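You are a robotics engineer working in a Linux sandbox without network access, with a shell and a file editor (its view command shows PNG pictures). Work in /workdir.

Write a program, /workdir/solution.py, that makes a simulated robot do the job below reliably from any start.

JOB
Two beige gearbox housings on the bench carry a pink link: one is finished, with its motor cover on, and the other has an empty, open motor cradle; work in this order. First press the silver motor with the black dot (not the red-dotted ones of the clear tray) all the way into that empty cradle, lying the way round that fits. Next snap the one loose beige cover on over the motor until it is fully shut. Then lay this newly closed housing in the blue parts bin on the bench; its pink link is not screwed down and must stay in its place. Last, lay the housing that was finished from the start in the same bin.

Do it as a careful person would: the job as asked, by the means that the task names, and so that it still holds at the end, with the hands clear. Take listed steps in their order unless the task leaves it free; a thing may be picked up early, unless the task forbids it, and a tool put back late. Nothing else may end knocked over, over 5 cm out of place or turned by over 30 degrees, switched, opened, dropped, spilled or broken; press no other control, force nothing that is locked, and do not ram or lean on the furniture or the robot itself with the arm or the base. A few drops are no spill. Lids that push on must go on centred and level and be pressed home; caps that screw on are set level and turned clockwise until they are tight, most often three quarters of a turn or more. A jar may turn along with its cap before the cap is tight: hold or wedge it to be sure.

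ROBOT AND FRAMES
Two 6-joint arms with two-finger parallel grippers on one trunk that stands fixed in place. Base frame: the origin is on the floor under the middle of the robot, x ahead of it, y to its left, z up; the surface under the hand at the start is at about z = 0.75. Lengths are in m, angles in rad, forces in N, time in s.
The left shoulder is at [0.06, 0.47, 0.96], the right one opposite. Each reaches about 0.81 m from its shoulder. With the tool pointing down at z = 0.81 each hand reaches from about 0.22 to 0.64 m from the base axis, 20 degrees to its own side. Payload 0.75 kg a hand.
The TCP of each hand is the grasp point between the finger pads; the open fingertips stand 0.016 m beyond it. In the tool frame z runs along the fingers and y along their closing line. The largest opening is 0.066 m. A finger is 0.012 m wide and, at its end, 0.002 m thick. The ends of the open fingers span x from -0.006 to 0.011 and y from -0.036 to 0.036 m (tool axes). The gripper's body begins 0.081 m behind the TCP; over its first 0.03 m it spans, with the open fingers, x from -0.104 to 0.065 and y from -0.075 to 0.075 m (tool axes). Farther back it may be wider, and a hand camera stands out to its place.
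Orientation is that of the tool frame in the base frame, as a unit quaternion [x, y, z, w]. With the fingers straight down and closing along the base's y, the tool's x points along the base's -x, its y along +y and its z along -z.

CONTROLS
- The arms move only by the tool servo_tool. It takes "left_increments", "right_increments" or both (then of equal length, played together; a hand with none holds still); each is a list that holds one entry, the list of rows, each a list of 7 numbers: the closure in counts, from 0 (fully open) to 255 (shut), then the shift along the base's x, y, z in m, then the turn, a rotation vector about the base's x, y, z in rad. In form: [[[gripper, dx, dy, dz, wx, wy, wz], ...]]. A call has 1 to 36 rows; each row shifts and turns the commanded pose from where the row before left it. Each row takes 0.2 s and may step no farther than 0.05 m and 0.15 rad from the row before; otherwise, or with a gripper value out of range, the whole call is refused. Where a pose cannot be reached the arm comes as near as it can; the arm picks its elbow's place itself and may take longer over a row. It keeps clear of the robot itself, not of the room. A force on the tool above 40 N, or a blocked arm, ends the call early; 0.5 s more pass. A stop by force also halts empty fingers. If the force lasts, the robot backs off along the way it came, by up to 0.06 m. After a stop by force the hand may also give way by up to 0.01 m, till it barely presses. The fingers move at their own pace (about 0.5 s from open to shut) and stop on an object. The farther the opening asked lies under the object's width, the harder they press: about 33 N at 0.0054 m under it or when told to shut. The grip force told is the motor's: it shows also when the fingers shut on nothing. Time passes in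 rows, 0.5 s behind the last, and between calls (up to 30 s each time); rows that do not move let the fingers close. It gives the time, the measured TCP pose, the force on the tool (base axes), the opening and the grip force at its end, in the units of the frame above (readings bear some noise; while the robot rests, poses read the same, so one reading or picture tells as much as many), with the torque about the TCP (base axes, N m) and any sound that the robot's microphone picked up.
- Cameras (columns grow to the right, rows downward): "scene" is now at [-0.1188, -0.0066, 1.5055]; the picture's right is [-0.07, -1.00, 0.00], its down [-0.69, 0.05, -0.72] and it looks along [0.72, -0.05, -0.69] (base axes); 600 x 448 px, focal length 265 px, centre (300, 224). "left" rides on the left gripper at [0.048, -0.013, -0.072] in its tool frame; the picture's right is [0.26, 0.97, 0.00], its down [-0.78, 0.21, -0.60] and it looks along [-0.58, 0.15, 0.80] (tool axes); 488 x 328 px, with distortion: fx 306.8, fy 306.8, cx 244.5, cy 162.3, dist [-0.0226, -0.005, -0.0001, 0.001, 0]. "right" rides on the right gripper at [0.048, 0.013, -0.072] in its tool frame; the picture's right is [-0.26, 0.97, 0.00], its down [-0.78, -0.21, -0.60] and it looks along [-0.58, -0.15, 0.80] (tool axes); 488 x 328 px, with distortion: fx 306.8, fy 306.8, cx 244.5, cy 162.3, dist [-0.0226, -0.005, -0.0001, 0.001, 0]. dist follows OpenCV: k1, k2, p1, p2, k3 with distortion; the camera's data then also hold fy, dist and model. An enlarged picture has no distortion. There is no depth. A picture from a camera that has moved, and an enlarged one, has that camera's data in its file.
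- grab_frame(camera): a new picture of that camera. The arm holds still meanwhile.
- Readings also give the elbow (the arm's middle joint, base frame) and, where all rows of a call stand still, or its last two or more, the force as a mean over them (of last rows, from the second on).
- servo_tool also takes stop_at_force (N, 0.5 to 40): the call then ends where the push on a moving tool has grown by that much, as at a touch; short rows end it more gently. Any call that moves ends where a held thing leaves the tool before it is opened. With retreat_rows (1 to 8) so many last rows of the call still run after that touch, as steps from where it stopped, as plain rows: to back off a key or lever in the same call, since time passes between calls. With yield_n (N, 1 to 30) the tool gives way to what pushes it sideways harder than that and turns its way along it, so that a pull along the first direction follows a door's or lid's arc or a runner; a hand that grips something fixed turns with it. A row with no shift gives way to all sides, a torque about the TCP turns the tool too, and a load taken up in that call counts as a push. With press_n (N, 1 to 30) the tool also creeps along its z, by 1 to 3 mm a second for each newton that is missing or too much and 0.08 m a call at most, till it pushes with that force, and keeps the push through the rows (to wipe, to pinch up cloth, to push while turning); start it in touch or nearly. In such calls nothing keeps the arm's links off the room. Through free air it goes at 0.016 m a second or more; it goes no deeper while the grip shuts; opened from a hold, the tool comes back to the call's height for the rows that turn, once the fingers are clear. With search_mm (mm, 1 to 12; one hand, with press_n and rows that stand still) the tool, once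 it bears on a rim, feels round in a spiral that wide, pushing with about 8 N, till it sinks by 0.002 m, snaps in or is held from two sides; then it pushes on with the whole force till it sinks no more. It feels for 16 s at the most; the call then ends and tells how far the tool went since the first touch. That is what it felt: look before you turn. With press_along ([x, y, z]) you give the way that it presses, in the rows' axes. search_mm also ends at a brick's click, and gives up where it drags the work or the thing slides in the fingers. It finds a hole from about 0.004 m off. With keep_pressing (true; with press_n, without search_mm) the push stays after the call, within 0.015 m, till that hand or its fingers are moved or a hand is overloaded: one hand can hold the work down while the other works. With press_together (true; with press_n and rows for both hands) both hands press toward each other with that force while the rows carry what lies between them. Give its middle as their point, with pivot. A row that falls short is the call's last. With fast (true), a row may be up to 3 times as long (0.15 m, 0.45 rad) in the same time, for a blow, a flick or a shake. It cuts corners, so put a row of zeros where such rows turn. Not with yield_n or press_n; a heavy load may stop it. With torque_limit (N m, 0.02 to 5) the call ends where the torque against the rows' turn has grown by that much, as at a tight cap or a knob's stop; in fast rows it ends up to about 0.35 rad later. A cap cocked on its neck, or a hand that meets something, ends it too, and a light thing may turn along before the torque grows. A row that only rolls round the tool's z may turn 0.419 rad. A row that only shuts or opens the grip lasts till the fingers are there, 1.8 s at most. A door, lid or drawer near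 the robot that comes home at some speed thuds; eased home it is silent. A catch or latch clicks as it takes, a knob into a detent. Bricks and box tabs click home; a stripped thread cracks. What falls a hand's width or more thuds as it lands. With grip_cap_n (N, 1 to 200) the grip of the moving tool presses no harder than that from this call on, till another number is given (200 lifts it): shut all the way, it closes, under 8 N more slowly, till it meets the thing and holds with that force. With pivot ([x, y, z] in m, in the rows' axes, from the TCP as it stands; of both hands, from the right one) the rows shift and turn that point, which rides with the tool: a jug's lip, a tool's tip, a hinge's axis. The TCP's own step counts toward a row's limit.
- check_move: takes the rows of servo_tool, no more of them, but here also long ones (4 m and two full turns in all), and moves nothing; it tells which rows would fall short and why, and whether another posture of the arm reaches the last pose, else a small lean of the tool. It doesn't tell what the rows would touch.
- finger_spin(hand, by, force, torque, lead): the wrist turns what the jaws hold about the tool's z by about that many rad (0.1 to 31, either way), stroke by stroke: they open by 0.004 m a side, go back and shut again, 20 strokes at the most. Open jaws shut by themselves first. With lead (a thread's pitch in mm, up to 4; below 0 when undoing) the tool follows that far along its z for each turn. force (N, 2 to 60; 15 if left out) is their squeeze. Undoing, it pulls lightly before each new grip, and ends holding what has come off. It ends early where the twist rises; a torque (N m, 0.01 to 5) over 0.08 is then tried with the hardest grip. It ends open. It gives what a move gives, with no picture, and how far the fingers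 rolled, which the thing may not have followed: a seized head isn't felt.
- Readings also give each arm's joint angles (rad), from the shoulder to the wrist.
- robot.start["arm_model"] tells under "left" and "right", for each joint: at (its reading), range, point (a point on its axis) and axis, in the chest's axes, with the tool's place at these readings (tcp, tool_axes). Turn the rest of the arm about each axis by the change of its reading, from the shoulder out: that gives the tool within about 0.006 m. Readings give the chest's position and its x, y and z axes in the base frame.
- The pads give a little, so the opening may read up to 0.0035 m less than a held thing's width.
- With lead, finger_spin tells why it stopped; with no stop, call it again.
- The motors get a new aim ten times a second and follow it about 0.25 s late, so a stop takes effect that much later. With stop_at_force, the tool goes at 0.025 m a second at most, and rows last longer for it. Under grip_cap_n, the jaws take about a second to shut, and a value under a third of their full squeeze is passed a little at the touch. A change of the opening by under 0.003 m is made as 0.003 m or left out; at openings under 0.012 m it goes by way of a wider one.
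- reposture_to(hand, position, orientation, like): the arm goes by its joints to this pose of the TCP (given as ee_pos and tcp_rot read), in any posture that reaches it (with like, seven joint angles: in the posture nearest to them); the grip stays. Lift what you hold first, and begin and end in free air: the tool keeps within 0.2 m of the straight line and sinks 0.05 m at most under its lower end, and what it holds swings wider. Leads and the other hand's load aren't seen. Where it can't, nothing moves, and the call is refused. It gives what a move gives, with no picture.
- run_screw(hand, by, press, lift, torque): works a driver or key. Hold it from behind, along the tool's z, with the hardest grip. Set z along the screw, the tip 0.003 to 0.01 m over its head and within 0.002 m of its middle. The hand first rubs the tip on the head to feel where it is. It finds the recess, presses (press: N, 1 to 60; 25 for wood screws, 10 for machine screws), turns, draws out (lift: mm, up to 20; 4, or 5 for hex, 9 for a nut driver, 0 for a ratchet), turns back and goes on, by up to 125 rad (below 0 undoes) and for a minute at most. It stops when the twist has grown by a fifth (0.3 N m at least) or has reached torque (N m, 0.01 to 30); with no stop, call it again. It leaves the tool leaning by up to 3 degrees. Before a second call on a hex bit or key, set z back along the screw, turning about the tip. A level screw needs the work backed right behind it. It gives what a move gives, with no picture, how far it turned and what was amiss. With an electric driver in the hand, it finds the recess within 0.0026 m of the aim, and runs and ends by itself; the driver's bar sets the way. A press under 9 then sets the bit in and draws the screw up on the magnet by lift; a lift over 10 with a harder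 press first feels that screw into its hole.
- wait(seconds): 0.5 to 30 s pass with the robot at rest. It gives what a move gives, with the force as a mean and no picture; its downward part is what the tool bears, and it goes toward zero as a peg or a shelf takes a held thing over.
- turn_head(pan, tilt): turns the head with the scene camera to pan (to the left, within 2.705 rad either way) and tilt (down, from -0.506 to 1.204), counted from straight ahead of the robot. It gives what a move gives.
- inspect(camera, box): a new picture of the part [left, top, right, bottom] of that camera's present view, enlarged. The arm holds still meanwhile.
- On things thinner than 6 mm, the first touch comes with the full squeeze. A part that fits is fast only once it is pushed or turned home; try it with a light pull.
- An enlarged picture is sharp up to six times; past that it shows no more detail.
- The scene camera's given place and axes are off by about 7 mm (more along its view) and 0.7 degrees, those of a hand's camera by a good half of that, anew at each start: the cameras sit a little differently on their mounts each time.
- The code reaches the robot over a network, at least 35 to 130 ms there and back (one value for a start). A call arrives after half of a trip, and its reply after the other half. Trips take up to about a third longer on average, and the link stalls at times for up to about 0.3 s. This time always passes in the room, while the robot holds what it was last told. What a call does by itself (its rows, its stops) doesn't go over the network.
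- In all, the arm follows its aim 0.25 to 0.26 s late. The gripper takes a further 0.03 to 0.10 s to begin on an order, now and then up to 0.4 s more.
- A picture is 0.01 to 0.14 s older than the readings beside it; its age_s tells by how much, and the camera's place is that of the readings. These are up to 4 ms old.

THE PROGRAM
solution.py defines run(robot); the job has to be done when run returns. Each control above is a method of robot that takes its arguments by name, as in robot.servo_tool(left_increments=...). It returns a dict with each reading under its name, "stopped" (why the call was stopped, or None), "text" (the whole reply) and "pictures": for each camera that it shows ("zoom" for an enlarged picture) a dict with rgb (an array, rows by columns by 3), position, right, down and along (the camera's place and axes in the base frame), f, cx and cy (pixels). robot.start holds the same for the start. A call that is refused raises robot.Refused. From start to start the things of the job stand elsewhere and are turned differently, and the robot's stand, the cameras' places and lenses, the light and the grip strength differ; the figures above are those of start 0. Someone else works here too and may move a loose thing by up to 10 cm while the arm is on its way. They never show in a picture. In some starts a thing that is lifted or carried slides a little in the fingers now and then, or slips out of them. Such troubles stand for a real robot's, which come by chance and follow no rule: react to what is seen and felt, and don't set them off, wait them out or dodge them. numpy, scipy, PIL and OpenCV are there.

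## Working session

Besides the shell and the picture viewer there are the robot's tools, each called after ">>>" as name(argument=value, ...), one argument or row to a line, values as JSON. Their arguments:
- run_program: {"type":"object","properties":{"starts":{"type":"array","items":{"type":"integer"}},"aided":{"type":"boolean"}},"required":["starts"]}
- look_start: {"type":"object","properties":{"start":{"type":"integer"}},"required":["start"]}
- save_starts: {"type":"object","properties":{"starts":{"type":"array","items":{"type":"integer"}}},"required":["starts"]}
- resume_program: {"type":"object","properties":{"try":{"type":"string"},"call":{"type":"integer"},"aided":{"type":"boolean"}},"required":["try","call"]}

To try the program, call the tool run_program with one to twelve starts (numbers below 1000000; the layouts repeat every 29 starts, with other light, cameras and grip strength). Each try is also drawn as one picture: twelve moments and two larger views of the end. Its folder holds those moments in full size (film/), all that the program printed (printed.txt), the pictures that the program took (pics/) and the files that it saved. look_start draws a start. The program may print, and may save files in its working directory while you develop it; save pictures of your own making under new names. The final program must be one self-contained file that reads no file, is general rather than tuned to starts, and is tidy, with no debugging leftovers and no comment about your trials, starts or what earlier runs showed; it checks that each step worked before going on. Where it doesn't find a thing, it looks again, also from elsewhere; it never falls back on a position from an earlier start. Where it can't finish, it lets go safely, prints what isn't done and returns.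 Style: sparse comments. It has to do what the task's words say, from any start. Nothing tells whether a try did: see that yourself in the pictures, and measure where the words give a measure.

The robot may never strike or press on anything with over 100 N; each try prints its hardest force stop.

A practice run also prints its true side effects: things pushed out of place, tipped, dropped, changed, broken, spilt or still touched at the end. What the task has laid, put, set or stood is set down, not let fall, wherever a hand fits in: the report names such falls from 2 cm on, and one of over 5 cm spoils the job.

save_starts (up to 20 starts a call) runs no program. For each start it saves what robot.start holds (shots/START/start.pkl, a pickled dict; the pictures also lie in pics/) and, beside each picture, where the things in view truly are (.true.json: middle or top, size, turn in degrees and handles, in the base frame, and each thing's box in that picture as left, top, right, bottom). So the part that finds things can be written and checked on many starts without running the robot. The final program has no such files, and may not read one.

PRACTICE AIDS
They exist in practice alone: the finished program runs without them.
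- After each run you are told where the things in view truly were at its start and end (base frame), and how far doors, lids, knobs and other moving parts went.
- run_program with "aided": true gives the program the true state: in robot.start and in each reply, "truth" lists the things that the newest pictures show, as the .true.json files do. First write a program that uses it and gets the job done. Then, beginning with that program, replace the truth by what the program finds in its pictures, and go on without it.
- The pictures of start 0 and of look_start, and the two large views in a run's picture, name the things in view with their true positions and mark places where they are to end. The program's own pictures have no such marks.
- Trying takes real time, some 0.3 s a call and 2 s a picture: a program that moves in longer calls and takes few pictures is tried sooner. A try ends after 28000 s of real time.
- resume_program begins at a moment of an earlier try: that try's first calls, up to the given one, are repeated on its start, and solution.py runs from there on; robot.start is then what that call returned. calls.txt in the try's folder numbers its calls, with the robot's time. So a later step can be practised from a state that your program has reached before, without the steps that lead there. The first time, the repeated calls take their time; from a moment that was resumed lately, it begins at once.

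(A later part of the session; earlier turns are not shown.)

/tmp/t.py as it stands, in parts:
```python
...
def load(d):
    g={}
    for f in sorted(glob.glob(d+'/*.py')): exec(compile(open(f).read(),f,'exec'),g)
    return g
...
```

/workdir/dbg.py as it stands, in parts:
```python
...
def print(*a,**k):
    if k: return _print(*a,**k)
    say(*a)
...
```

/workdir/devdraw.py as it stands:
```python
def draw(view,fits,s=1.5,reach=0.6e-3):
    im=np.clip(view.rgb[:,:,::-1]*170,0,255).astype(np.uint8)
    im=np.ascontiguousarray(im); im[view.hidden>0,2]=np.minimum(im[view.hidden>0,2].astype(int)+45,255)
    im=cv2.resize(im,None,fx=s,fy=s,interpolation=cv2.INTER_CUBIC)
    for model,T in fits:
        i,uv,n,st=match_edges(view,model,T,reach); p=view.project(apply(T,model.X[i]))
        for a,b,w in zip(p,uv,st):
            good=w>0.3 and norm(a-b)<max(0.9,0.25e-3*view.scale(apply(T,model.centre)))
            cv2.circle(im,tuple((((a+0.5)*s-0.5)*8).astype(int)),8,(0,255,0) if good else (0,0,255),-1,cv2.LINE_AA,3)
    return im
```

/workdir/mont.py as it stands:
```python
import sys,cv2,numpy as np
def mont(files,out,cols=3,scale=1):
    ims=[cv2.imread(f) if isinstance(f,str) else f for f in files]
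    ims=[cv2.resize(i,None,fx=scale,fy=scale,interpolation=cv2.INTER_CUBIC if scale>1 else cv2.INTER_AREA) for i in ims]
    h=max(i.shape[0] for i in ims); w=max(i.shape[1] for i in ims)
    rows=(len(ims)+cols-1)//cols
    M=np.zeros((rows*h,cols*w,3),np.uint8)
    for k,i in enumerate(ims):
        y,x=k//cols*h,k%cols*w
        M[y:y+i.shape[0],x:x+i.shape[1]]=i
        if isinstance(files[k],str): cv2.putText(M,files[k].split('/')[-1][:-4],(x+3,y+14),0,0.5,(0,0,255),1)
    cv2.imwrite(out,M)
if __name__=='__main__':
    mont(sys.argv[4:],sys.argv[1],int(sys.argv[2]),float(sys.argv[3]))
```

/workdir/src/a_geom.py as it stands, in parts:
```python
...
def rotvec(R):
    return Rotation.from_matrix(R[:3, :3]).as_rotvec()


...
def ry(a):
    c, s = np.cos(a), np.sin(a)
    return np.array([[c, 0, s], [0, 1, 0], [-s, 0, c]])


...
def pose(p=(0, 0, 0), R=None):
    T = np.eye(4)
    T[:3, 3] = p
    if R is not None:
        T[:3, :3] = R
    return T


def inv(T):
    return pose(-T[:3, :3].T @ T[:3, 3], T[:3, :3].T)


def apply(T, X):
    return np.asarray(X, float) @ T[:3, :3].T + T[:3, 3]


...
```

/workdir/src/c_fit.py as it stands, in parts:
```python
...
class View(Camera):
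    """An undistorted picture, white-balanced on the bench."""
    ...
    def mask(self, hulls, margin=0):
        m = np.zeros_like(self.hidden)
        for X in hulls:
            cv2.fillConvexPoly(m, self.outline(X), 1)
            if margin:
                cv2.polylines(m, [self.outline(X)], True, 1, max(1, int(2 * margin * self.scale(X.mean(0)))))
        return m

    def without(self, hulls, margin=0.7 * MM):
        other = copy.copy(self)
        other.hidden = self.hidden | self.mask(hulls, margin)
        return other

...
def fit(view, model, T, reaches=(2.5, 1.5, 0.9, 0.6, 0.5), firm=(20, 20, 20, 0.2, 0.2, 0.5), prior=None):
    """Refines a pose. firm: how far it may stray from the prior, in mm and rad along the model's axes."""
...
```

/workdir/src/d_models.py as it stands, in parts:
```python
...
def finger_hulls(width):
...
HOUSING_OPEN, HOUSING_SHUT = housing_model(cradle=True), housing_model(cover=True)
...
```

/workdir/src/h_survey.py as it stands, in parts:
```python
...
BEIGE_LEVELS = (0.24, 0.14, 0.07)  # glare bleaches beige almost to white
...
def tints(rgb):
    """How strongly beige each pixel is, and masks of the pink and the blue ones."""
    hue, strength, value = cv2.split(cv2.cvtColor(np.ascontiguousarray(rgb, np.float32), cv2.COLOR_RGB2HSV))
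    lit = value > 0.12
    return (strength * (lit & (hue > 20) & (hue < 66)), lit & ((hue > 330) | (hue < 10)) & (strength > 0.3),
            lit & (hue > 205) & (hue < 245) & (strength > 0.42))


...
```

View /workdir/v/a.png

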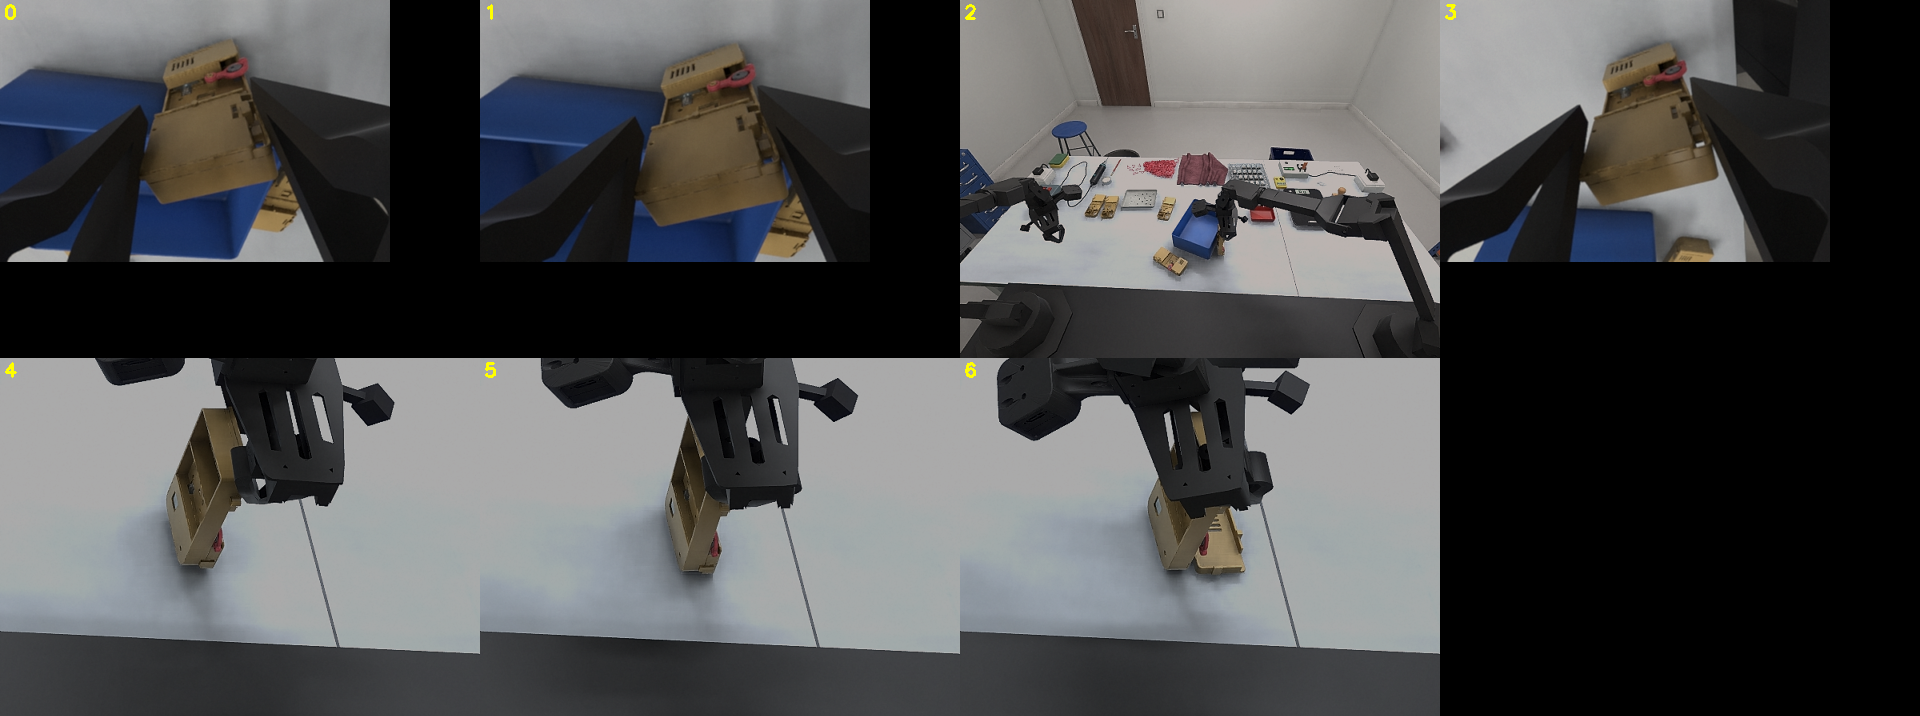

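```bash
cd /workdir; cat dev.py; cat dbg.py | head -80; cat src/c_fit.py
```

```text
import glob,json,pickle,time,sys
for f in sorted(glob.glob('/workdir/src/*.py')): exec(compile(open(f).read(),f,'exec'))
from mont import mont
np.set_printoptions(precision=2,suppress=True,linewidth=200)
def loadpic(f):
    p=json.load(open(f[:-4]+'.json')); p['rgb']=cv2.imread(f)[:,:,::-1].copy(); return p
exec(open('/workdir/devdraw.py').read())


# dev hooks
import pickle as _pk, time as _tm, traceback as _tb
np.set_printoptions(precision=2,suppress=True,linewidth=200)
_LOG={'views':[],'calls':[]}; _t0=_tm.time(); _lines=open('log.txt','w'); _rig=[None]
def say(*a):
    print('%6.1f'%(_rig[0].reading['time'] if _rig[0] else 0),*a,file=_lines,flush=True)
_print=print
def print(*a,**k):
    if k: return _print(*a,**k)
    say(*a)
def _ps(T): return '(%.1f %.1f %.1f | %.1f t%.1f)'%(*(T[:3,3]*1e3),np.degrees(yaw_of(T)),np.degrees(min(tilt_of(T),np.pi-tilt_of(T))))
_MN={id(v):k for k,v in list(globals().items()) if isinstance(v,Model)}
_vi=View.__init__
def _vinit(self,*a,**k):
    _vi(self,*a,**k); self.rec={'rgb':a[0]['rgb'],'f':self.f,'cx':self.c[0]+.5,'cy':self.c[1]+.5,'T':self.T,'white':self.white,'fits':{},'n':len(_LOG['views']),'t':_rig[0].reading['time']}; _LOG['views'].append(self.rec)
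View.__init__=_vinit
_fit=fit
def fit(view,model,T,*a,**k):
    F=_fit(view,model,T,*a,**k); n=_MN.get(id(model),'tips'); r=view.rec['fits']
    if n not in r or F.score>r[n][1]: r[n]=(F.T,F.score,F.count,np.packbits(view.hidden>0))
    return F
_call=Rig.call
def _c(self,control,**k):
    _rig[0]=self; r=_call(self,control,**k)
    _LOG['calls'].append((control,{a:b for a,b in k.items()},{a:b for a,b in r.items() if a not in('pictures','truth')},[a.aim for a in self.arms]))
    if r.get('stopped') or 'sound' in r.get('text','') or 'heard' in r.get('text',''): say('!!',r.get('stopped'),[l for l in r['text'].split('\n') if 'sound' in l or 'heard' in l])
    return r
Rig.call=_c
_ri=Rig.__init__
def _r(self,robot): self.reading=robot.start; _rig[0]=self; _ri(self,robot)
Rig.__init__=_r
def _wrap(cls,name,show):
    f=getattr(cls,name)
    def g(self,*a,**k):
        t=_tm.process_time()
        try: r=f(self,*a,**k)
        except Trouble as e: say(name,'TROUBLE',e,_last()); raise
        s=show(self,r,*a,**k)
        if s is not None: say(name,s,'cpu %.1f'%(_tm.process_time()-t) if _tm.process_time()-t>2 else '')
        return r
    g.__name__=name; setattr(cls,name,g)
def _last():
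    v=_LOG['views'][-1]; return 'v%d '%v['n']+' '.join('%s %.2f/%d'%(k,x[1],x[2]) for k,x in v['fits'].items())
def _pl(p): return 'none' if p is None else '%s cost %.1f tilt %.0f mk %d w%.0f -> %s'%(p.arm.name,p.cost,np.degrees(np.arcsin(p.grip.G[2,0])),p.grip.makeshift,p.grip.width*1e3,_ps(p.goal))
_wrap(Scout,'identify',lambda s,r,t,*a:f'{t.name} {r} {_ps(t.T) if r else ""} {_last()}')
_wrap(Scout,'glance',lambda s,r,t:f'{_ps(r)} {_last()}')
_wrap(Hands,'sight',lambda s,r,arm,t,*a,**k:f'{arm.name} {t.name[:8]} {_ps(r)} {_last()}')
_wrap(Hands,'true_up',lambda s,r,arm:f'{arm.name} {np.degrees(arm.error[:6])} {arm.error[6:]*1e3}')
_wrap(Hands,'route',lambda s,r,t,*a:f'{t.name[:8]} {_pl(r[0])} last={r[1]}')
_wrap(Hands,'detour',lambda s,r,t,*a:f'{t.name[:8]} {_pl(r)}')
_wrap(Hands,'take',lambda s,r,t,*a:f'{t.name[:8]} width {r[0].arm.sense("width")} hold {_ps(r[0].arm.hold)}')
_wrap(Hands,'feel',lambda s,r,arm,*a:f'{(arm.hold-arm.grip.G)[:3,3]*1e3} {np.degrees(rotvec(arm.hold@inv(arm.grip.G)))} {_last()}')
def _off(o): return '%s %s'%((o[:3,3]/MM).round(1),np.degrees(rotvec(o)).round(1))
_wrap(Job,'gauge',lambda s,r,arm,*a:f'{_off(r)} H{_ps(s.fresh.T)} {_last()}')
_wrap(Job,'leave',lambda s,r,arm:f'{arm.sense("width")}')
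_wrap(Job,'line_up',lambda s,r,arm,w,*a:f'wanted {_off(w)}')
_wrap(Job,'examine',lambda s,r,p:f'{p.name} {r[0].name} {_off(r[2])} snapped={s.rig.snapped} {_last()}')
_wrap(Arm,'bear_on',lambda s,r,H,f:f'{f} {(inv(H)@s.now())[:3,3]*1e3} {s.sense("mean force")}')
_wrap(Hands,'lay',lambda s,r,arm,g,**k:f'{arm.name} {_ps(g)}')
_wrap(Job,'slide_bin',lambda s,r,g:f'{_ps(g)} -> {_ps(s.bin.T)}')
for _n in ('retake','recover','seat_motor','snap_cover','fetch_bin','stow_fresh','stow_finished','return_bin'): _wrap(Job,_n,lambda s,r,*a:'DONE')
_run=run
def run(robot):
    try: _run(robot)
    except Exception: say(_tb.format_exc()); _print('EXC',_tb.format_exc().strip().split('\n')[-1])
    finally: _pk.dump(_LOG,open('log.pkl','wb'))
_wrap(Job,'draw_out',lambda s,r,arm:f'{r} {_last()}')
_lv0=Job.leave
def _leave0(self,arm):
    half=arm.sense("width")/MM/2+2.3
    tips=apply(inv(self.fresh.T)@arm.now(),box_corners((-5,5),(-half,half),[0]))
    if arm.load is self.motor: say('tips %.1f %.1f z %.1f'%(tips[:,2].min()*1e3,np.abs(tips[:,0]).max()*1e3,arm.now()[2,3]*1e3))
    _lv0(self,arm)
Job.leave=_leave0
_wrap(Arm,'let_go',lambda s,r,w:f'{s.sense("width")} z {s.now()[2,3]*1e3:.1f}')


# ---------------------------------------------------------------- fitting edge models to pictures

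YELLOW, BRIGHT, ORANGE, CONTRAST, BLUE = range(5)


class Model:
    """Edge samples in mm. Seen from outside, an edge has the higher value of its channel on its left."""

    def __init__(self, step, hull):
        self.step, self.hull, self.parts = step, hull, []

    def edge(self, points, channel=YELLOW, face=UP, limb=False, weight=1.0):
        P = np.asarray(points, float)
        run = np.r_[0, np.cumsum(np.linalg.norm(np.diff(P, axis=0), axis=1))]
        n = max(1, round(run[-1] / self.step))
        at = lambda s: np.column_stack([np.interp(s, run, P[:, k]) for k in range(3)])
        s = (np.arange(n) + 0.5) * run[-1] / n
        along = at(s + 0.05) - at(s - 0.05)
        along /= np.linalg.norm(along, axis=1)[:, None]
        faces = face(at(s), along) if callable(face) else np.tile(face, (n, 1))
        self.parts.append((at(s) * MM, along, faces, np.full(n, channel), np.full(n, limb), np.full(n, weight)))

    def done(self, scale=1.0):
        self.X, self.along, self.face, self.channel, self.limb, self.weight = map(np.concatenate, zip(*self.parts))
        self.X, self.centre = scale * self.X, self.hull.mean(0)
        return self

    def unsigned(self):
        """The same edges, for any background."""
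        other = copy.copy(self)
        other.channel = np.full_like(self.channel, CONTRAST)
        return other

    def bleached(self):
        """The same edges, where glare has turned a beige top white."""
        other = copy.copy(self)
        other.channel = np.where((self.channel == YELLOW) & (self.face[:, 2] > 0.9), BRIGHT, self.channel)
        return other


def outward(X, along):
    return np.cross(along, UP)


def arc(x, y, z, r, a0=0, a1=360):
    a = np.radians(np.linspace(a0, a1, 25))
    return np.column_stack([x + r * np.cos(a), y + r * np.sin(a), np.full(25, z)])


def oblong(x0, x1, y0, y1, z, r=0.01):
    P = np.vstack([arc(x1 - r, y1 - r, z, r, 0, 90), arc(x0 + r, y1 - r, z, r, 90, 180),
                   arc(x0 + r, y0 + r, z, r, 180, 270), arc(x1 - r, y0 + r, z, r, 270, 360)])
    return np.vstack([P, P[:1]])


class Camera:
    def __init__(self, T, f, c, size):
        self.T, self.f, self.c, self.size = T, f, c, size

    def project(self, X):
        Y = apply(inv(self.T), X)
        return self.c + self.f * Y[..., :2] / np.maximum(Y[..., 2:], 1e-3)

    def ray(self, uv):
        return self.T[:3, :3] @ np.r_[(np.asarray(uv) - self.c) / self.f, 1]

    def on_level(self, uv, z):
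        d = self.ray(uv)
        return self.T[:3, 3] + d * (z - self.T[2, 3]) / d[2]

    def scale(self, X):
        return self.f / max(apply(inv(self.T), X)[2], 0.02)


class View(Camera):
    """An undistorted picture, white-balanced on the bench."""

    def __init__(self, picture, T=None, white=None):
        rgb = picture["rgb"].astype(np.float32)
        if T is None:
            T = pose(picture["position"], frame(picture["right"], picture["down"], picture["along"]))
        super().__init__(T, picture["f"], np.array([picture["cx"], picture["cy"]]) - 0.5, np.array(rgb.shape[1::-1]))
        self.white = bench_white(rgb) if white is None else white
        self.rgb = rgb / self.white
        r, g, b = self.rgb.transpose(2, 0, 1)
        self.planes = np.dstack([1.6 * (0.75 * g + 0.25 * r - b), (r + g + b) / 3, r - b, b - r])
        self.hidden = np.zeros(rgb.shape[:2], np.uint8)
        self.blurs = {}

    def outline(self, X):
        return cv2.convexHull(np.clip(self.project(X), -9000, 9000).round().astype(np.int32))

    def mask(self, hulls, margin=0):
        m = np.zeros_like(self.hidden)
        for X in hulls:
            cv2.fillConvexPoly(m, self.outline(X), 1)
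            if margin:
                cv2.polylines(m, [self.outline(X)], True, 1, max(1, int(2 * margin * self.scale(X.mean(0)))))
        return m

    def without(self, hulls, margin=0.7 * MM):
        other = copy.copy(self)
        other.hidden = self.hidden | self.mask(hulls, margin)
        return other

    def shows(self, uv):
        i = np.clip(uv.round().astype(int), 0, self.size - 1)
        return np.all((uv > 2) & (uv < self.size - 3), axis=-1) & (self.hidden[i[..., 1], i[..., 0]] == 0)

    def blurred(self, sigma):
        sigma = 0.7 * 1.5 ** max(0, round(np.log(max(sigma, 0.7) / 0.7) / np.log(1.5)))
        if sigma not in self.blurs:
            self.blurs[sigma] = cv2.GaussianBlur(self.planes, (0, 0), sigma)
        return self.blurs[sigma], sigma

    def colour(self, X):
        uv = self.project(X)
        return sample(self.rgb, uv[None])[0][self.shows(uv)]


def bench_white(rgb):
    px = rgb[::4, ::4].reshape(-1, 3)
    level = px.mean(1)
    grey = (np.ptp(px, axis=1) < 0.3 * level) & (level > 70)
    if grey.sum() < 100:
        return np.full(3, 150, np.float32)
    px = px[grey]
    return np.median(px[px.mean(1) >= np.median(px.mean(1))], axis=0)


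def sample(image, uv):
    uv = uv.astype(np.float32)
    return cv2.remap(image, uv[..., 0], uv[..., 1], cv2.INTER_LINEAR, borderMode=cv2.BORDER_REPLICATE)


def facing(view, model, T):
    """Samples turned to the camera: their indices, pixels and left-hand normals."""
    sight = apply(inv(T), view.T[:3, 3]) - model.X
    sight /= np.linalg.norm(sight, axis=1)[:, None]
    cos = (sight * model.face).sum(1)
    i = np.flatnonzero(np.where(model.limb, np.abs(cos) < 0.053, cos > 0.06))
    uv = view.project(apply(T, model.X[i]))
    t = view.project(apply(T, model.X[i] + 1e-4 * model.along[i])) - uv
    t /= np.linalg.norm(t, axis=1)[:, None] + 1e-12
    return i, uv, np.column_stack([t[:, 1], -t[:, 0]])


def response(change, channel):
    pick = np.array([0, 1, 2, 1, 3])[channel].reshape(-1, *[1] * (change.ndim - 1))
    g = np.take_along_axis(change, pick, -1)[..., 0]
    either = channel == CONTRAST
    g[either] = np.hypot(g[either], 1.5 * change[either][..., 2])
    return g


def match_edges(view, model, T, reach):
    i, uv, n = facing(view, model, T)
    seen = view.shows(uv)
    i, uv, n = i[seen], uv[seen], n[seen]
    if not len(i):
        return i, uv, n, np.zeros(0)
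    span = max(reach * view.scale(apply(T, model.centre)), 2.0)
    planes, sigma = view.blurred(span / 7)
    s = np.linspace(-span, span, 29)
    line = uv[:, None] + n[:, None] * s[None, :, None]
    d = n[:, None] * sigma
    g = response(sample(planes, line + d) - sample(planes, line - d), model.channel[i])
    peak = (g[:, 1:-1] >= g[:, :-2]) & (g[:, 1:-1] > g[:, 2:]) & (g[:, 1:-1] > 0.02) & view.shows(line[:, 1:-1])
    merit = np.where(peak, np.sqrt(np.abs(g[:, 1:-1])) * np.exp(-(s[1:-1] / span) ** 2), 0)
    k, rows = merit.argmax(1) + 1, np.arange(len(i))
    a, b, c = g[rows, k - 1], g[rows, k], g[rows, k + 1]
    at = s[k] + (s[1] - s[0]) * np.clip(0.5 * (a - c) / np.minimum(a - 2 * b + c, -1e-9), -1, 1)
    return i, uv + n * at[:, None], n, np.where(merit.max(1) > 0, np.clip(b / 0.1, 0, 1), 0)


class Fit:
    def __init__(self, T, score, count):
        self.T, self.score, self.count = T, score, count


def fit(view, model, T, reaches=(2.5, 1.5, 0.9, 0.6, 0.5), firm=(20, 20, 20, 0.2, 0.2, 0.5), prior=None):
    """Refines a pose. firm: how far it may stray from the prior, in mm and rad along the model's axes."""
    prior = T if prior is None else prior
    stiff = 1 / (np.array(firm) * [MM, MM, MM, 1, 1, 1])
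    about = pose(model.centre)
    for reach in np.array(reaches) * MM:
        i, uv, n, strength = match_edges(view, model, T, reach)
        if not len(i):
            return Fit(T, 0, 0)
        for _ in range(4):
            C, D = inv(view.T) @ T, inv(prior @ about) @ T @ about
            Y = apply(C, model.X[i])
            k = view.f / Y[:, 2:]
            r = ((uv - view.c - k * Y[:, :2]) * n).sum(1)
            g = k * np.column_stack([n, -(n * Y[:, :2]).sum(1) / Y[:, 2]]) @ C[:3, :3]
            J = np.hstack([g, np.cross(model.X[i] - model.centre, g)])
            soft = np.maximum(0.22 * reach * k[:, 0], 0.6)
            w = model.weight[i] * strength / (1 + (r / soft) ** 2) ** 1.5 / (3 * soft) ** 2
            step = np.linalg.solve(np.diag(stiff ** 2) + J.T @ (J * w[:, None]),
                                   J.T @ (w * r) - stiff ** 2 * np.r_[D[:3, 3], rotvec(D)])
            T = T @ about @ pose(step[:3], rot(step[3:])) @ inv(about)
    near = np.abs(r) < np.maximum(0.25 * MM * k[:, 0], 0.9)
    return Fit(T, model.weight[i] @ (np.minimum(2 * strength, 1) * near) / max(model.weight[i].sum(), 25), len(i))


def seek(view, model, T, span, turns, keep=3, grain=1.0):
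    """Rough poses near T, slid on its level by up to span and turned by the given angles, best first."""
    centre = apply(T, model.centre)
    k = view.scale(centre)
    stride = max(1, round(grain * MM * k))
    planes, sigma = view.blurred(stride)
    gy, gx = (d[::stride, ::stride] * 2 * sigma for d in np.gradient(planes, axis=(0, 1)))
    clear = view.hidden[::stride, ::stride, None] == 0
    m = max(1, int(span * k / stride))
    gx, gy = (np.pad(d * clear, ((2 * m, 2 * m), (2 * m, 2 * m), (0, 0))) for d in (gx, gy))
    rough = []
    for turn in turns:
        S = T @ pose(model.centre, rz(turn)) @ pose(-model.centre)
        i, uv, n = facing(view, model, S)
        cell = (uv / stride).round().astype(int) + m
        usable = np.flatnonzero(np.all((cell >= 0) & (cell < np.array(gx.shape[1::-1]) - 2 * m), axis=1))
        usable = usable[::max(1, len(usable) // 150)]
        if len(usable) < 8:
            continue
        change = np.stack([gx[y:y + 2 * m + 1, x:x + 2 * m + 1] * a + gy[y:y + 2 * m + 1, x:x + 2 * m + 1] * b
                           for (x, y), (a, b) in zip(cell[usable], n[usable].astype(np.float32))])
        g = np.tanh(response(change, model.channel[i[usable]]) / 0.12)
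        total = np.tensordot(model.weight[i[usable]], g, 1) / len(usable)
        peaks = np.argwhere(total == cv2.dilate(total, np.ones((3, 3))))
        for y, x in sorted(peaks, key=lambda p: -total[p[0], p[1]])[:max(1, keep // len(turns))]:
            there = view.on_level(view.project(centre) + stride * np.array([x - m, y - m]), centre[2])
            rough.append((total[y, x], shifted(S, there - centre)))
    return [S for _, S in sorted(rough, key=lambda r: -r[0])[:keep]]
```

```bash
cd /workdir; cat src/d_models.py; cat src/h_survey.py
```

```text
# ---------------------------------------------------------------- the parts, in mm, z = 0 where they stand

MOTOR_SEAT = pose(np.array([-13, 39, 2]) * MM)
COVER_SEAT = pose(np.array([0, 42.3, 9.76]) * MM)
BIN_HALF, BIN_RIM, BIN_WALL, BIN_FLOOR = np.array([75, 100]), 75, 3, 4


def cover_top(m, offset=(0, 0, 0)):
    m.edge(oblong(-25.95, 25.95, -17.6, 17.6, 12.5, 3.44) + offset)
    for x in -19.25 + 3.62 * np.arange(5):
        m.edge(oblong(x - 0.69, x + 0.69, -9.06, 4.52, 12.2, 0.68)[::-1] + offset)


def cover_model():
    m = Model(1.0, box_corners((-26, 26), (-17.6, 17.6), (3, 12.5)))
    cover_top(m)
    for side in ([[25.86, -14, 4.05], [25.86, 0, 4.05]], [[-25.86, 0, 4.05], [-25.86, -14, 4.05]],
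                 [[15, 17.67, 4.05], [-15, 17.67, 4.05]]):
        m.edge(side, face=outward)
    return m.done()


def housing_model(cradle=False, cover=False):
    m = Model(1.5, box_corners((-26, 26), (-60, 60), (0, 19)))
    rim, deck, box = 13.39, 9.44, 19.16

    def rear(z, inset=0):
        return np.vstack([arc(15.5, 49.52, z, 10.48 - inset, 0, 90), arc(-15.5, 49.52, z, 10.48 - inset, 90, 180)])

    def front(z):
        return np.vstack([arc(-22.16, -56.18, z, 3.82, 180, 270), arc(22.16, -56.18, z, 3.82, 270, 360)])

    m.edge(np.vstack([rear(0), front(0), rear(0)[:1]]), face=outward)
    m.edge([[-25.98, 22, rim], [-25.98, -18.4, rim]])
    m.edge([[25.98, -18.4, rim], [25.98, 6, rim]])
    m.edge(np.vstack([[-25.98, -18.4, box], [-25.98, -60, box], front(box)[25:], [25.98, -44, box]]))
    for hole in ((-17.02, 12.99, deck, 1.42), (-23.56, -30.41, box, 0.71), (-21.07, -10.93, 14.51, 0.9)):
        m.edge(arc(*hole)[::-1])
    m.edge([[x, y, 9.56] for x, y in ((-4.78, 8.77), (5.75, 8.77), (5.75, -0.59), (-4.78, -0.59), (-4.78, 1.62),
                                      (4.23, 1.62), (4.23, 6.3), (-4.78, 6.3), (-4.78, 8.77))])
    m.edge(oblong(15.09, 16.88, -39.74, -29.74, box)[::-1])
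    m.edge([[-9.49, 23.2, deck], [-9.49, 16.65, deck], [-16.51, 16.65, deck], [-16.51, 23.2, deck]])
    if cradle:
        m.edge(np.vstack([[25.98, 26, rim], rear(rim), [-25.98, 22, rim]]))
        m.edge(np.vstack([[24.36, 27, rim], rear(rim, 1.62), [-24.36, 26, rim]])[::-1])
        for x, y, z, outer, inner in ((7, 39, 19.45, 3.68, 1.91), (19.04, 51.97, 14.42, 2.48, 0.9)):
            m.edge(arc(x, y, z, outer))
            m.edge(arc(x, y, z, inner)[::-1])
        m.edge([[-0.6, 26, 11.51], [-0.6, 54.29, 11.51], [-8, 54.29, 11.51]])
        m.edge([[-2.04, 53, 11.51], [-2.04, 27, 11.51]])
    if cover:
        cover_top(m, COVER_SEAT[:3, 3] / MM)
    return m.done()


def motor_model():
    m = Model(0.7, box_corners((-10, 10), (-11.9, 11.9), (0, 15)))
    flat = np.arcsin(0.75)

    def section(y, radius=10, start=-1):
        t = np.linspace(start * flat, flat, 12)
        half = np.column_stack([radius * np.cos(t), np.full(12, y), 7.5 + radius * np.sin(t)])
        return np.vstack([half, half[::-1] * [-1, 1, 1]])

    def radial(X, along):
        n = np.cross([0, -1, 0], along)
        return n * np.sign((n * (X - [0, 0, 7.5])).sum(1))[:, None]

    m.edge(arc(0, 4.08, 15, 2.89)[::-1], BRIGHT, weight=2)
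    m.edge(oblong(-3.93, 3.93, -10.25, -9.25, 15, 0.4)[::-1], BRIGHT)
    m.edge(section(6.81, start=0.4), BRIGHT, radial)
    m.edge(section(-11.87), CONTRAST, radial)
    m.edge(section(11.87, 9.82), CONTRAST, radial)
    for s in (-1, 1):
        m.edge(oblong(4.37 * s - 0.95, 4.37 * s + 0.95, 8.41, 11.87, 15.23), ORANGE, weight=2)
        m.edge([[6.6 * s, -10.9, 15], [6.6 * s, 5.8, 15]], CONTRAST, weight=0.5)
        for t in np.radians(np.arange(-45, 46, 6)):
            n = np.array([s * np.cos(t), 0, np.sin(t)])
            m.edge([10 * n + [0, -10.9, 7.5], 10 * n + [0, 3.8, 7.5]], CONTRAST, n, True, 0.5)
    return m.done(1.01)


def bin_model():
    x, y = BIN_HALF
    m = Model(2.5, box_corners((-x, x), (-y, y), (0, BIN_RIM)))
    m.edge(oblong(-x, x, -y, y, BIN_RIM, 8), CONTRAST)
    m.edge(oblong(-x, x, -y, y, 0, 8), BLUE, outward)
    return m.done()


def fingertip_model(width):
    m = Model(0.8, box_corners((-5, 5), (-33, 33), (-20, 0)))
    for s in (-1, 1):
        y = s * (width / MM / 2 + 0.06)
        outer = [[10.38, y + 9.34 * s, -22], [4.97, y + 2.28 * s, 0]]
        inner = [[4.97, y, 0], [-4.97, y, 0], [-10.38, y + 1.25 * s, -22]]
        for points in (outer, inner):
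            m.edge(points[::-s], BRIGHT, -UP)
    return m.done()


def finger_hulls(width):
    hulls = []
    for s in (-1, 1):
        y = s * width / MM / 2
        hulls += [np.vstack([box_corners((-5, 5), (y, y + 2.3 * s), [0]), box_corners((-21, 21), (y, y + 25 * s), [-60])]),
                  box_corners((-29, 23), (y + 3 * s, y + 27 * s), (-58, -80))]
    return hulls


HOUSING_OPEN, HOUSING_SHUT = housing_model(cradle=True), housing_model(cover=True)
HOUSING_BASE, COVER, MOTOR, BIN = housing_model(), cover_model(), motor_model(), bin_model()




# ---------------------------------------------------------------- finding things on the bench

CELL = 2 * MM
CELLS = np.dstack(np.meshgrid(np.arange(0.14, 0.8, CELL), np.arange(-0.5, 0.56, CELL), [BENCH + 0.008], indexing="ij"))
ALL_ROUND = np.radians(np.arange(0, 360, 8))
BEIGE_LEVELS = (0.24, 0.14, 0.07)  # glare bleaches beige almost to white
SLAB = box_corners((50, 153), (-700, 700), (870, 880))
LINK = np.array([(x, y, 17.5) for x, y in ((10.8, 15.5), (12.5, 14.5), (12.5, 16.5), (14.5, 15.5), (17, 10.3), (20.5, 8.7),
                                           (24.5, 9.7), (27.5, 13), (28.3, 17), (22, 22.3), (18, 20.5), (29.2, 23))]) * MM


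def disc(radius):
    return cv2.getStructuringElement(cv2.MORPH_ELLIPSE, (2 * radius + 1,) * 2)


def tints(rgb):
    """How strongly beige each pixel is, and masks of the pink and the blue ones."""
    hue, strength, value = cv2.split(cv2.cvtColor(np.ascontiguousarray(rgb, np.float32), cv2.COLOR_RGB2HSV))
    lit = value > 0.12
    return (strength * (lit & (hue > 20) & (hue < 66)), lit & ((hue > 330) | (hue < 10)) & (strength > 0.3),
            lit & (hue > 205) & (hue < 245) & (strength > 0.42))


def search(view, model, T, span, turns, firm):
    coarse = model is BIN
    reaches = (8, 5, 3, 2, 1.5) if coarse else (4, 2.5, 1.5, 0.9, 0.6, 0.5)
    starts = [T] + seek(view, model, T, span, turns, 4 if len(turns) > 10 else 3, 3 if coarse else 1)
    return max((fit(view, model, S, reaches, firm) for S in starts), key=lambda f: f.score)


def hunt(view, model, T, span, turns, firm):
    """Searches again round the best fit for as long as that is poor and gets better."""
    found = search(view, model, T, span, turns, firm)
    for _ in range(3):
        again = found if found.score > 0.7 else search(view, model, found.T, min(span, 0.02), (-0.07, 0, 0.07), firm)
        if again.score <= found.score:
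            break
        found = again
    if found.score < 0.7 and model is COVER:
        return max(found, hunt(view, model.bleached(), T, span, turns, firm), key=lambda f: f.score)
    return found


class Chart:
    """The bench from above, as one view shows it."""

    def __init__(self, view):
        uv = view.project(CELLS)
        rgb = sample(view.rgb, uv)
        self.seen = view.shows(uv)
        self.beige, self.pink, self.blue = (m * self.seen for m in tints(rgb))
        self.grey = np.clip(100 * rgb.mean(2), 0, 255).astype(np.uint8)
        ground = np.maximum(cv2.medianBlur(self.grey, 31), 55).astype(np.float32)
        odd = (np.abs(self.grey / ground - 1) > 0.25) | (np.ptp(rgb, axis=2) > 0.2 * rgb.max(2))
        odd = cv2.morphologyEx((odd & self.seen).astype(np.uint8), cv2.MORPH_CLOSE, disc(2))
        self.odd = cv2.morphologyEx(odd, cv2.MORPH_OPEN, disc(2)) > 0

    def blobs(self, mask, least, most):
        """Middles and cells of the patches with an area between least and most, in square mm."""
        n, labels, stats, _ = cv2.connectedComponentsWithStats(mask.astype(np.uint8))
        return [(CELLS[labels == k].mean(0), labels == k) for k in range(1, n) if least < 4 * stats[k, 4] < most]

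    def specks(self, taken):
        """Small patches that are darker or brighter than all round them, strongest and nearest first."""
        spots = 0
        for fill, hat in ((0, cv2.MORPH_BLACKHAT), (255, cv2.MORPH_TOPHAT)):
            grey = cv2.medianBlur(np.where(taken, np.uint8(fill), self.grey), 3)
            depth = np.min([cv2.morphologyEx(grey, hat, shape) for shape in (disc(11), np.ones((1, 27)), np.ones((27, 1)))], axis=0)
            spots += np.maximum(depth.astype(np.float32) - 12, 0) * ~taken
        spots = cv2.GaussianBlur(spots, (0, 0), 3.5)
        peaks = (spots == cv2.dilate(spots, disc(9))) & (spots > 1.5) & (CELLS[..., 0] < 0.62)
        return list(CELLS[peaks][np.argsort(-(spots * (0.7 - CELLS[..., 0]))[peaks])])

    def places(self, model):
        """Where a thing of this kind may lie, likeliest first."""
        beige, pale, palest = (cv2.morphologyEx(((self.beige > least) | self.pink).astype(np.uint8), cv2.MORPH_CLOSE, disc(1)) > 0
                               for least in BEIGE_LEVELS)
        if model is MOTOR:
            return self.specks(cv2.dilate((beige | self.blue | ~self.seen).astype(np.uint8), disc(2)) > 0)
        if model is BIN:
            places = [p - (0.03, 0, 0) for p, _ in self.blobs(self.blue, 12000, 90000)]
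        elif model is COVER:
            places = [p for mask in (pale, palest, beige, self.odd & ~self.blue) for p, cells in self.blobs(mask, 600, 4200)
                      if (palest & ~self.pink)[cells].mean() > 0.3]
        else:
            around = cv2.blur((pale & ~self.pink).astype(np.float32), (25, 25))
            edge = cv2.dilate((~self.seen).astype(np.uint8), disc(3)) > 0
            places = [p for p, cells in self.blobs(cv2.dilate(self.pink.astype(np.uint8), disc(2)), 150, 1200)
                      if around[cells].mean() > 0.2]
            places += [p for p, cells in self.blobs(pale, 1500, 12000)
                       if self.pink[cells].mean() < 0.3 and (cells.sum() > 1000 or edge[cells].any() and p[0] < 0.3)]
        places = [p for k, p in enumerate(places) if all(norm(p - q) > 0.02 for q in places[:k])]
        return sorted(places, key=lambda p: norm(p - (0.3, 0, BENCH)))

    def near_edge(self):
        """The x from which the bench lies in view."""
        clear = (self.seen & ~self.odd)[:, np.abs(CELLS[0, :, 1]) < 0.35].mean(1)
        return np.clip(CELLS[np.argmax(clear > 0.4), 0, 0], 0.2, 0.28)

    def patch(self, corners, margin):
        mask = np.zeros(self.odd.shape, np.uint8)
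        outline = cv2.convexHull(((corners[:, :2] - CELLS[0, 0, :2]) / CELL)[:, ::-1].round().astype(np.int32))
        cv2.fillConvexPoly(mask, outline, 1)
        cv2.polylines(mask, [outline], True, 1, max(1, int(2 * margin / CELL)))
        return mask > 0

    def bare(self, corners, margin, besides):
        """Whether the bench is seen to be empty there, but for the given boxes."""
        taken = (self.odd | ~self.seen) & self.patch(corners, margin)
        for box in besides if taken.any() else ():
            taken &= ~self.patch(box.corners, 0.02)
        return taken.sum() < 10


def reddish(view, X):
    """The share of the points that look red or pink; None where too few of them are in view."""
    colours = view.colour(X)
    return tints(colours[None])[1].mean() if len(colours) > len(X) / 3 else None


def marked_right(view, thing, T):
    """The motor's dot is not red, and a housing has its pink link."""
    if thing.model is MOTOR:
        return (reddish(view, apply(T, arc(0, 4.08, 15, 1.5) * MM)) or 0) < 0.5
    share = reddish(view, apply(T, LINK)) if thing.model in (HOUSING_OPEN, HOUSING_SHUT, HOUSING_BASE) else None
    return share is None or share > 0.3


def mistaken(view, model, found):
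    """Whether what was found is the other housing, or a cover that sits on a housing."""
    reaches, firm = (1.5, 0.9, 0.6), (1, 1, 1, 0.01, 0.01, 0.01)
    if model is COVER:
        return fit(view, HOUSING_BASE, found.T @ inv(COVER_SEAT), reaches, firm).score > 0.45
    rival = {HOUSING_OPEN: HOUSING_SHUT, HOUSING_SHUT: HOUSING_OPEN}.get(model)
    return rival is not None and fit(view, rival, found.T, reaches, firm).score > found.score


class Scout:
    def __init__(self, rig):
        self.rig = rig
        self.chart = self.edge = self.camera = self.white = self.pan = None

    def aim(self, pan, tilt):
        self.rig.call("turn_head", pan=pan, tilt=tilt)
        view = View(self.rig.robot.grab_frame(camera="scene")["pictures"]["scene"])
        self.camera, self.pan = Camera(view.T, view.f, view.c, view.size), pan

    def look(self, points, margin):
        view = View(self.rig.enlarged("scene", self.camera, points, margin, 6), white=self.white)
        self.white = view.white
        return view.without([SLAB])

    def overview(self):
        view = self.look(box_corners((190, 740), (-400, 480), [750]), 0)
        self.chart = Chart(view)
        self.edge = self.chart.near_edge()
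        return view

    def glance(self, thing):
        """The pose of a thing near its known place, which an arm may partly hide."""
        found = search(self.look(apply(thing.T, thing.model.hull), 0.04), thing.model, levelled(thing.T), 0.03, [0],
                       (20, 20, 0.3, 0.01, 0.01, 0.1))
        if found.score < 0.25:
            raise Trouble(f"the {thing.name} is not where it was")
        return found.T

    def identify(self, thing, view, eye, others, radius):
        """Looks closely at the places where the thing may lie, within radius of where it was last known."""
        hulls = [apply(other.T, other.model.hull) for other in others]
        places = Chart(view.without(hulls, 2 * MM)).places(thing.model)[:8]
        if thing.T is not None:
            places = sorted((p for p in places if norm(p - thing.T[:3, 3]) < radius), key=lambda p: norm(p - thing.T[:3, 3]))
        big = thing.model is BIN
        for place in places:
            close = eye.look(place[None], 0.19 if big else 0.08).without(hulls)
            found = hunt(close, thing.model, lying(*place[:2], 0), 0.05 if big else 0.04, ALL_ROUND[:23 if big else None],
                         (30, 30, 30, 0.02, 0.02, 0.5))
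            good = found.score > (0.45 if big else 0.62) and found.count > 120
            if good and marked_right(close, thing, found.T) and not mistaken(close, thing.model, found):
                middle = apply(found.T, thing.model.centre)
                T = shifted(found.T, close.on_level(close.project(middle), BENCH + thing.model.centre[2]) - middle)
                flipped = big and thing.T is not None and T[:2, 0] @ thing.T[:2, 0] < 0
                thing.put(levelled(T @ pose(R=rz(np.pi * flipped))), charted=eye is self)
                return True
        return False

    def outlooks(self):
        """Views of the bench, and who took them: the head as usual, the head turned, then the hands."""
        for arm in self.rig.arms:
            arm.park()
        if self.pan != 0.05:
            self.aim(0.05, 0.7)
        yield self.overview(), self
        for pan in (0.5, -0.4):
            self.aim(pan, 0.62)
            yield self.look(box_corners((190, 800), (-500, 560), [750]), 0), self
        for x, turn in ((0.33, np.pi), (0.28, 0)):
            for arm in self.rig.arms:
                arm.spread(OPEN)
                for y in (0.27, 0.1):
                    arm.travel(pose((x, -y * arm.side, BENCH + 0.14), rz(turn) @ DOWN))
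                    yield arm.look().without([SLAB]), arm
                arm.park()

    def survey(self, things):
        """Finds the things, first those that still lie where they were; returns those not found."""
        missing, found = list(things), []
        for view, eye in self.outlooks():
            for radius, thing in list(itertools.product((0.06, np.inf), missing)):
                if thing in missing and (thing.T is not None or radius > 1) and self.identify(thing, view, eye, found, radius):
                    missing.remove(thing)
                    found.append(thing)
            if not missing:
                break
        return missing
```

```bash
cd /workdir; cat > sw1.py <<'EOF'
from dev import *
L=pickle.load(open('runs/053_start709/log.pkl','rb'))
mount=np.array([[-0.25854580958097995, -0.7750791126640825, -0.5765469915453333, 0.05155767905130962], [0.9659893641202774, -0.2101103378730669, -0.15072555962865003, 0.012626392479166637], [-0.004314250180518724, -0.5959077235870701, 0.8030413265920104, -0.09052492905843312], [0.0, 0.0, 0.0, 1.0]])
hold=np.array([[-0.0034431157814422404, 0.9999784357621743, -0.005592223560515888, -0.00010814099531808452], [0.9999909799515116, 0.0034291434940207145, -0.0025061904382729853, -0.013318957241742951], [-0.0024869598571467203, -0.005600802222237523, -0.9999812228462776, 0.00526094522676146], [0.0, 0.0, 0.0, 1.0]])
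ims=[]
for n in (0,3):
    r=L['views'][n]; v=View(r,r['T'],r['white']); here=r['T']@inv(mount)
    view=v.without([apply(here,X) for X in finger_hulls(0.0481)])
    beige=tints(view.rgb)[0]>BEIGE_LEVELS[1]; clear=view.hidden==0
    def place(a,dy,dz): return here@pose(R=ry(a))@inv(hold)@pose((0,dy,dz))
    def overlap(T):
        m=view.mask([apply(T,HOUSING_SHUT.hull)])>0
        return (m&beige)[clear].sum()/max(1,(m|beige)[clear].sum())
    t=time.time()
    C=sorted([(overlap(place(a,dy,dz)),a,dy,dz) for a in np.arange(-1.9,1.91,0.15) for dy in np.arange(-0.03,0.031,0.01) for dz in (-0.008,0,0.008)],reverse=True)
    print(time.time()-t, overlap(place(0,0,0))); print(np.array(C[:8])*[1,1,1e3,1e3])
    t=time.time()
    F=[fit(view,HOUSING_SHUT,place(*c[1:]),(8,6,4,2.5,1.5,0.9,0.6,0.5),(10,20,20,0.3,0.1,0.1)) for c in C[:30]]
    print(time.time()-t,[round(f.score,2) for f in F])
    f=max(F,key=lambda f:f.score); h=inv(f.T)@here
    print(f.score,f.count,h[:3,3]*1e3,np.degrees(rotvec(hold[:3,:3].T@h[:3,:3])),overlap(f.T))
    ims.append(draw(view,[(HOUSING_SHUT,f.T)],1.6))
mont(ims,'/workdir/v/a.png',2,1)
EOF
python3 sw1.py
```

```text
0.13292646408081055 0.46429283640956326
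[[  0.78   1.4  -30.     0.  ]
 [  0.75  -1.75   0.    -8.  ]
 [  0.75  -1.6   10.    -8.  ]
 [  0.74   1.4  -20.    -8.  ]
 [  0.73   1.55 -30.     0.  ]
 [  0.72  -1.75  10.    -8.  ]
 [  0.72   1.55 -30.     8.  ]
 [  0.71  -1.6    0.    -8.  ]]
0.3826131820678711 [np.float64(0.02), np.float64(0.54), np.float64(0.14), np.float64(0.04), np.float64(0.23), np.float64(0.55), np.float64(0.02), np.float64(0.54), np.float64(0.26), np.float64(0.24), np.float64(0.03), np.float64(0.13), np.float64(0.12), np.float64(0.13), np.float64(0.0), np.float64(0.12), np.float64(0.2), np.float64(0.08), np.float64(0.12), np.float64(0.12), np.float64(0.25), np.float64(0.12), np.float64(0.04), np.float64(0.23), np.float64(0.02), np.float64(0.04), np.float64(0.15), np.float64(0.25), np.float64(0.14), np.float64(0.08)]
0.5497429445768014 390 [  1.61 -32.57  26.93] [ 3.83 91.44  3.02] 0.8468762595727529
0.12757277488708496 0.455871577965763
[[  0.8    1.4  -30.     0.  ]
 [  0.76  -1.75   0.    -8.  ]
 [  0.73  -1.6   10.    -8.  ]
 [  0.73   1.4  -20.    -8.  ]
 [  0.72  -1.75  10.    -8.  ]
 [  0.71   1.55 -30.     0.  ]
 [  0.7    1.25 -20.     0.  ]
 [  0.7   -1.9    0.    -8.  ]]
0.32024526596069336 [np.float64(0.17), np.float64(0.52), np.float64(0.12), np.float64(0.04), np.float64(0.22), np.float64(0.21), np.float64(0.04), np.float64(0.2), np.float64(0.19), np.float64(0.2), np.float64(0.04), np.float64(0.07), np.float64(0.12), np.float64(0.13), np.float64(0.39), np.float64(0.14), np.float64(0.27), np.float64(0.17), np.float64(0.16), np.float64(0.17), np.float64(0.21), np.float64(0.0), np.float64(0.15), np.float64(0.04), np.float64(0.2), np.float64(0.15), np.float64(0.04), np.float64(0.12), np.float64(0.17), np.float64(0.27)]
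0.5223118723346497 394 [  2.17 -33.52  28.31] [ 3.34 92.09  4.09] 0.8591391607231713
```

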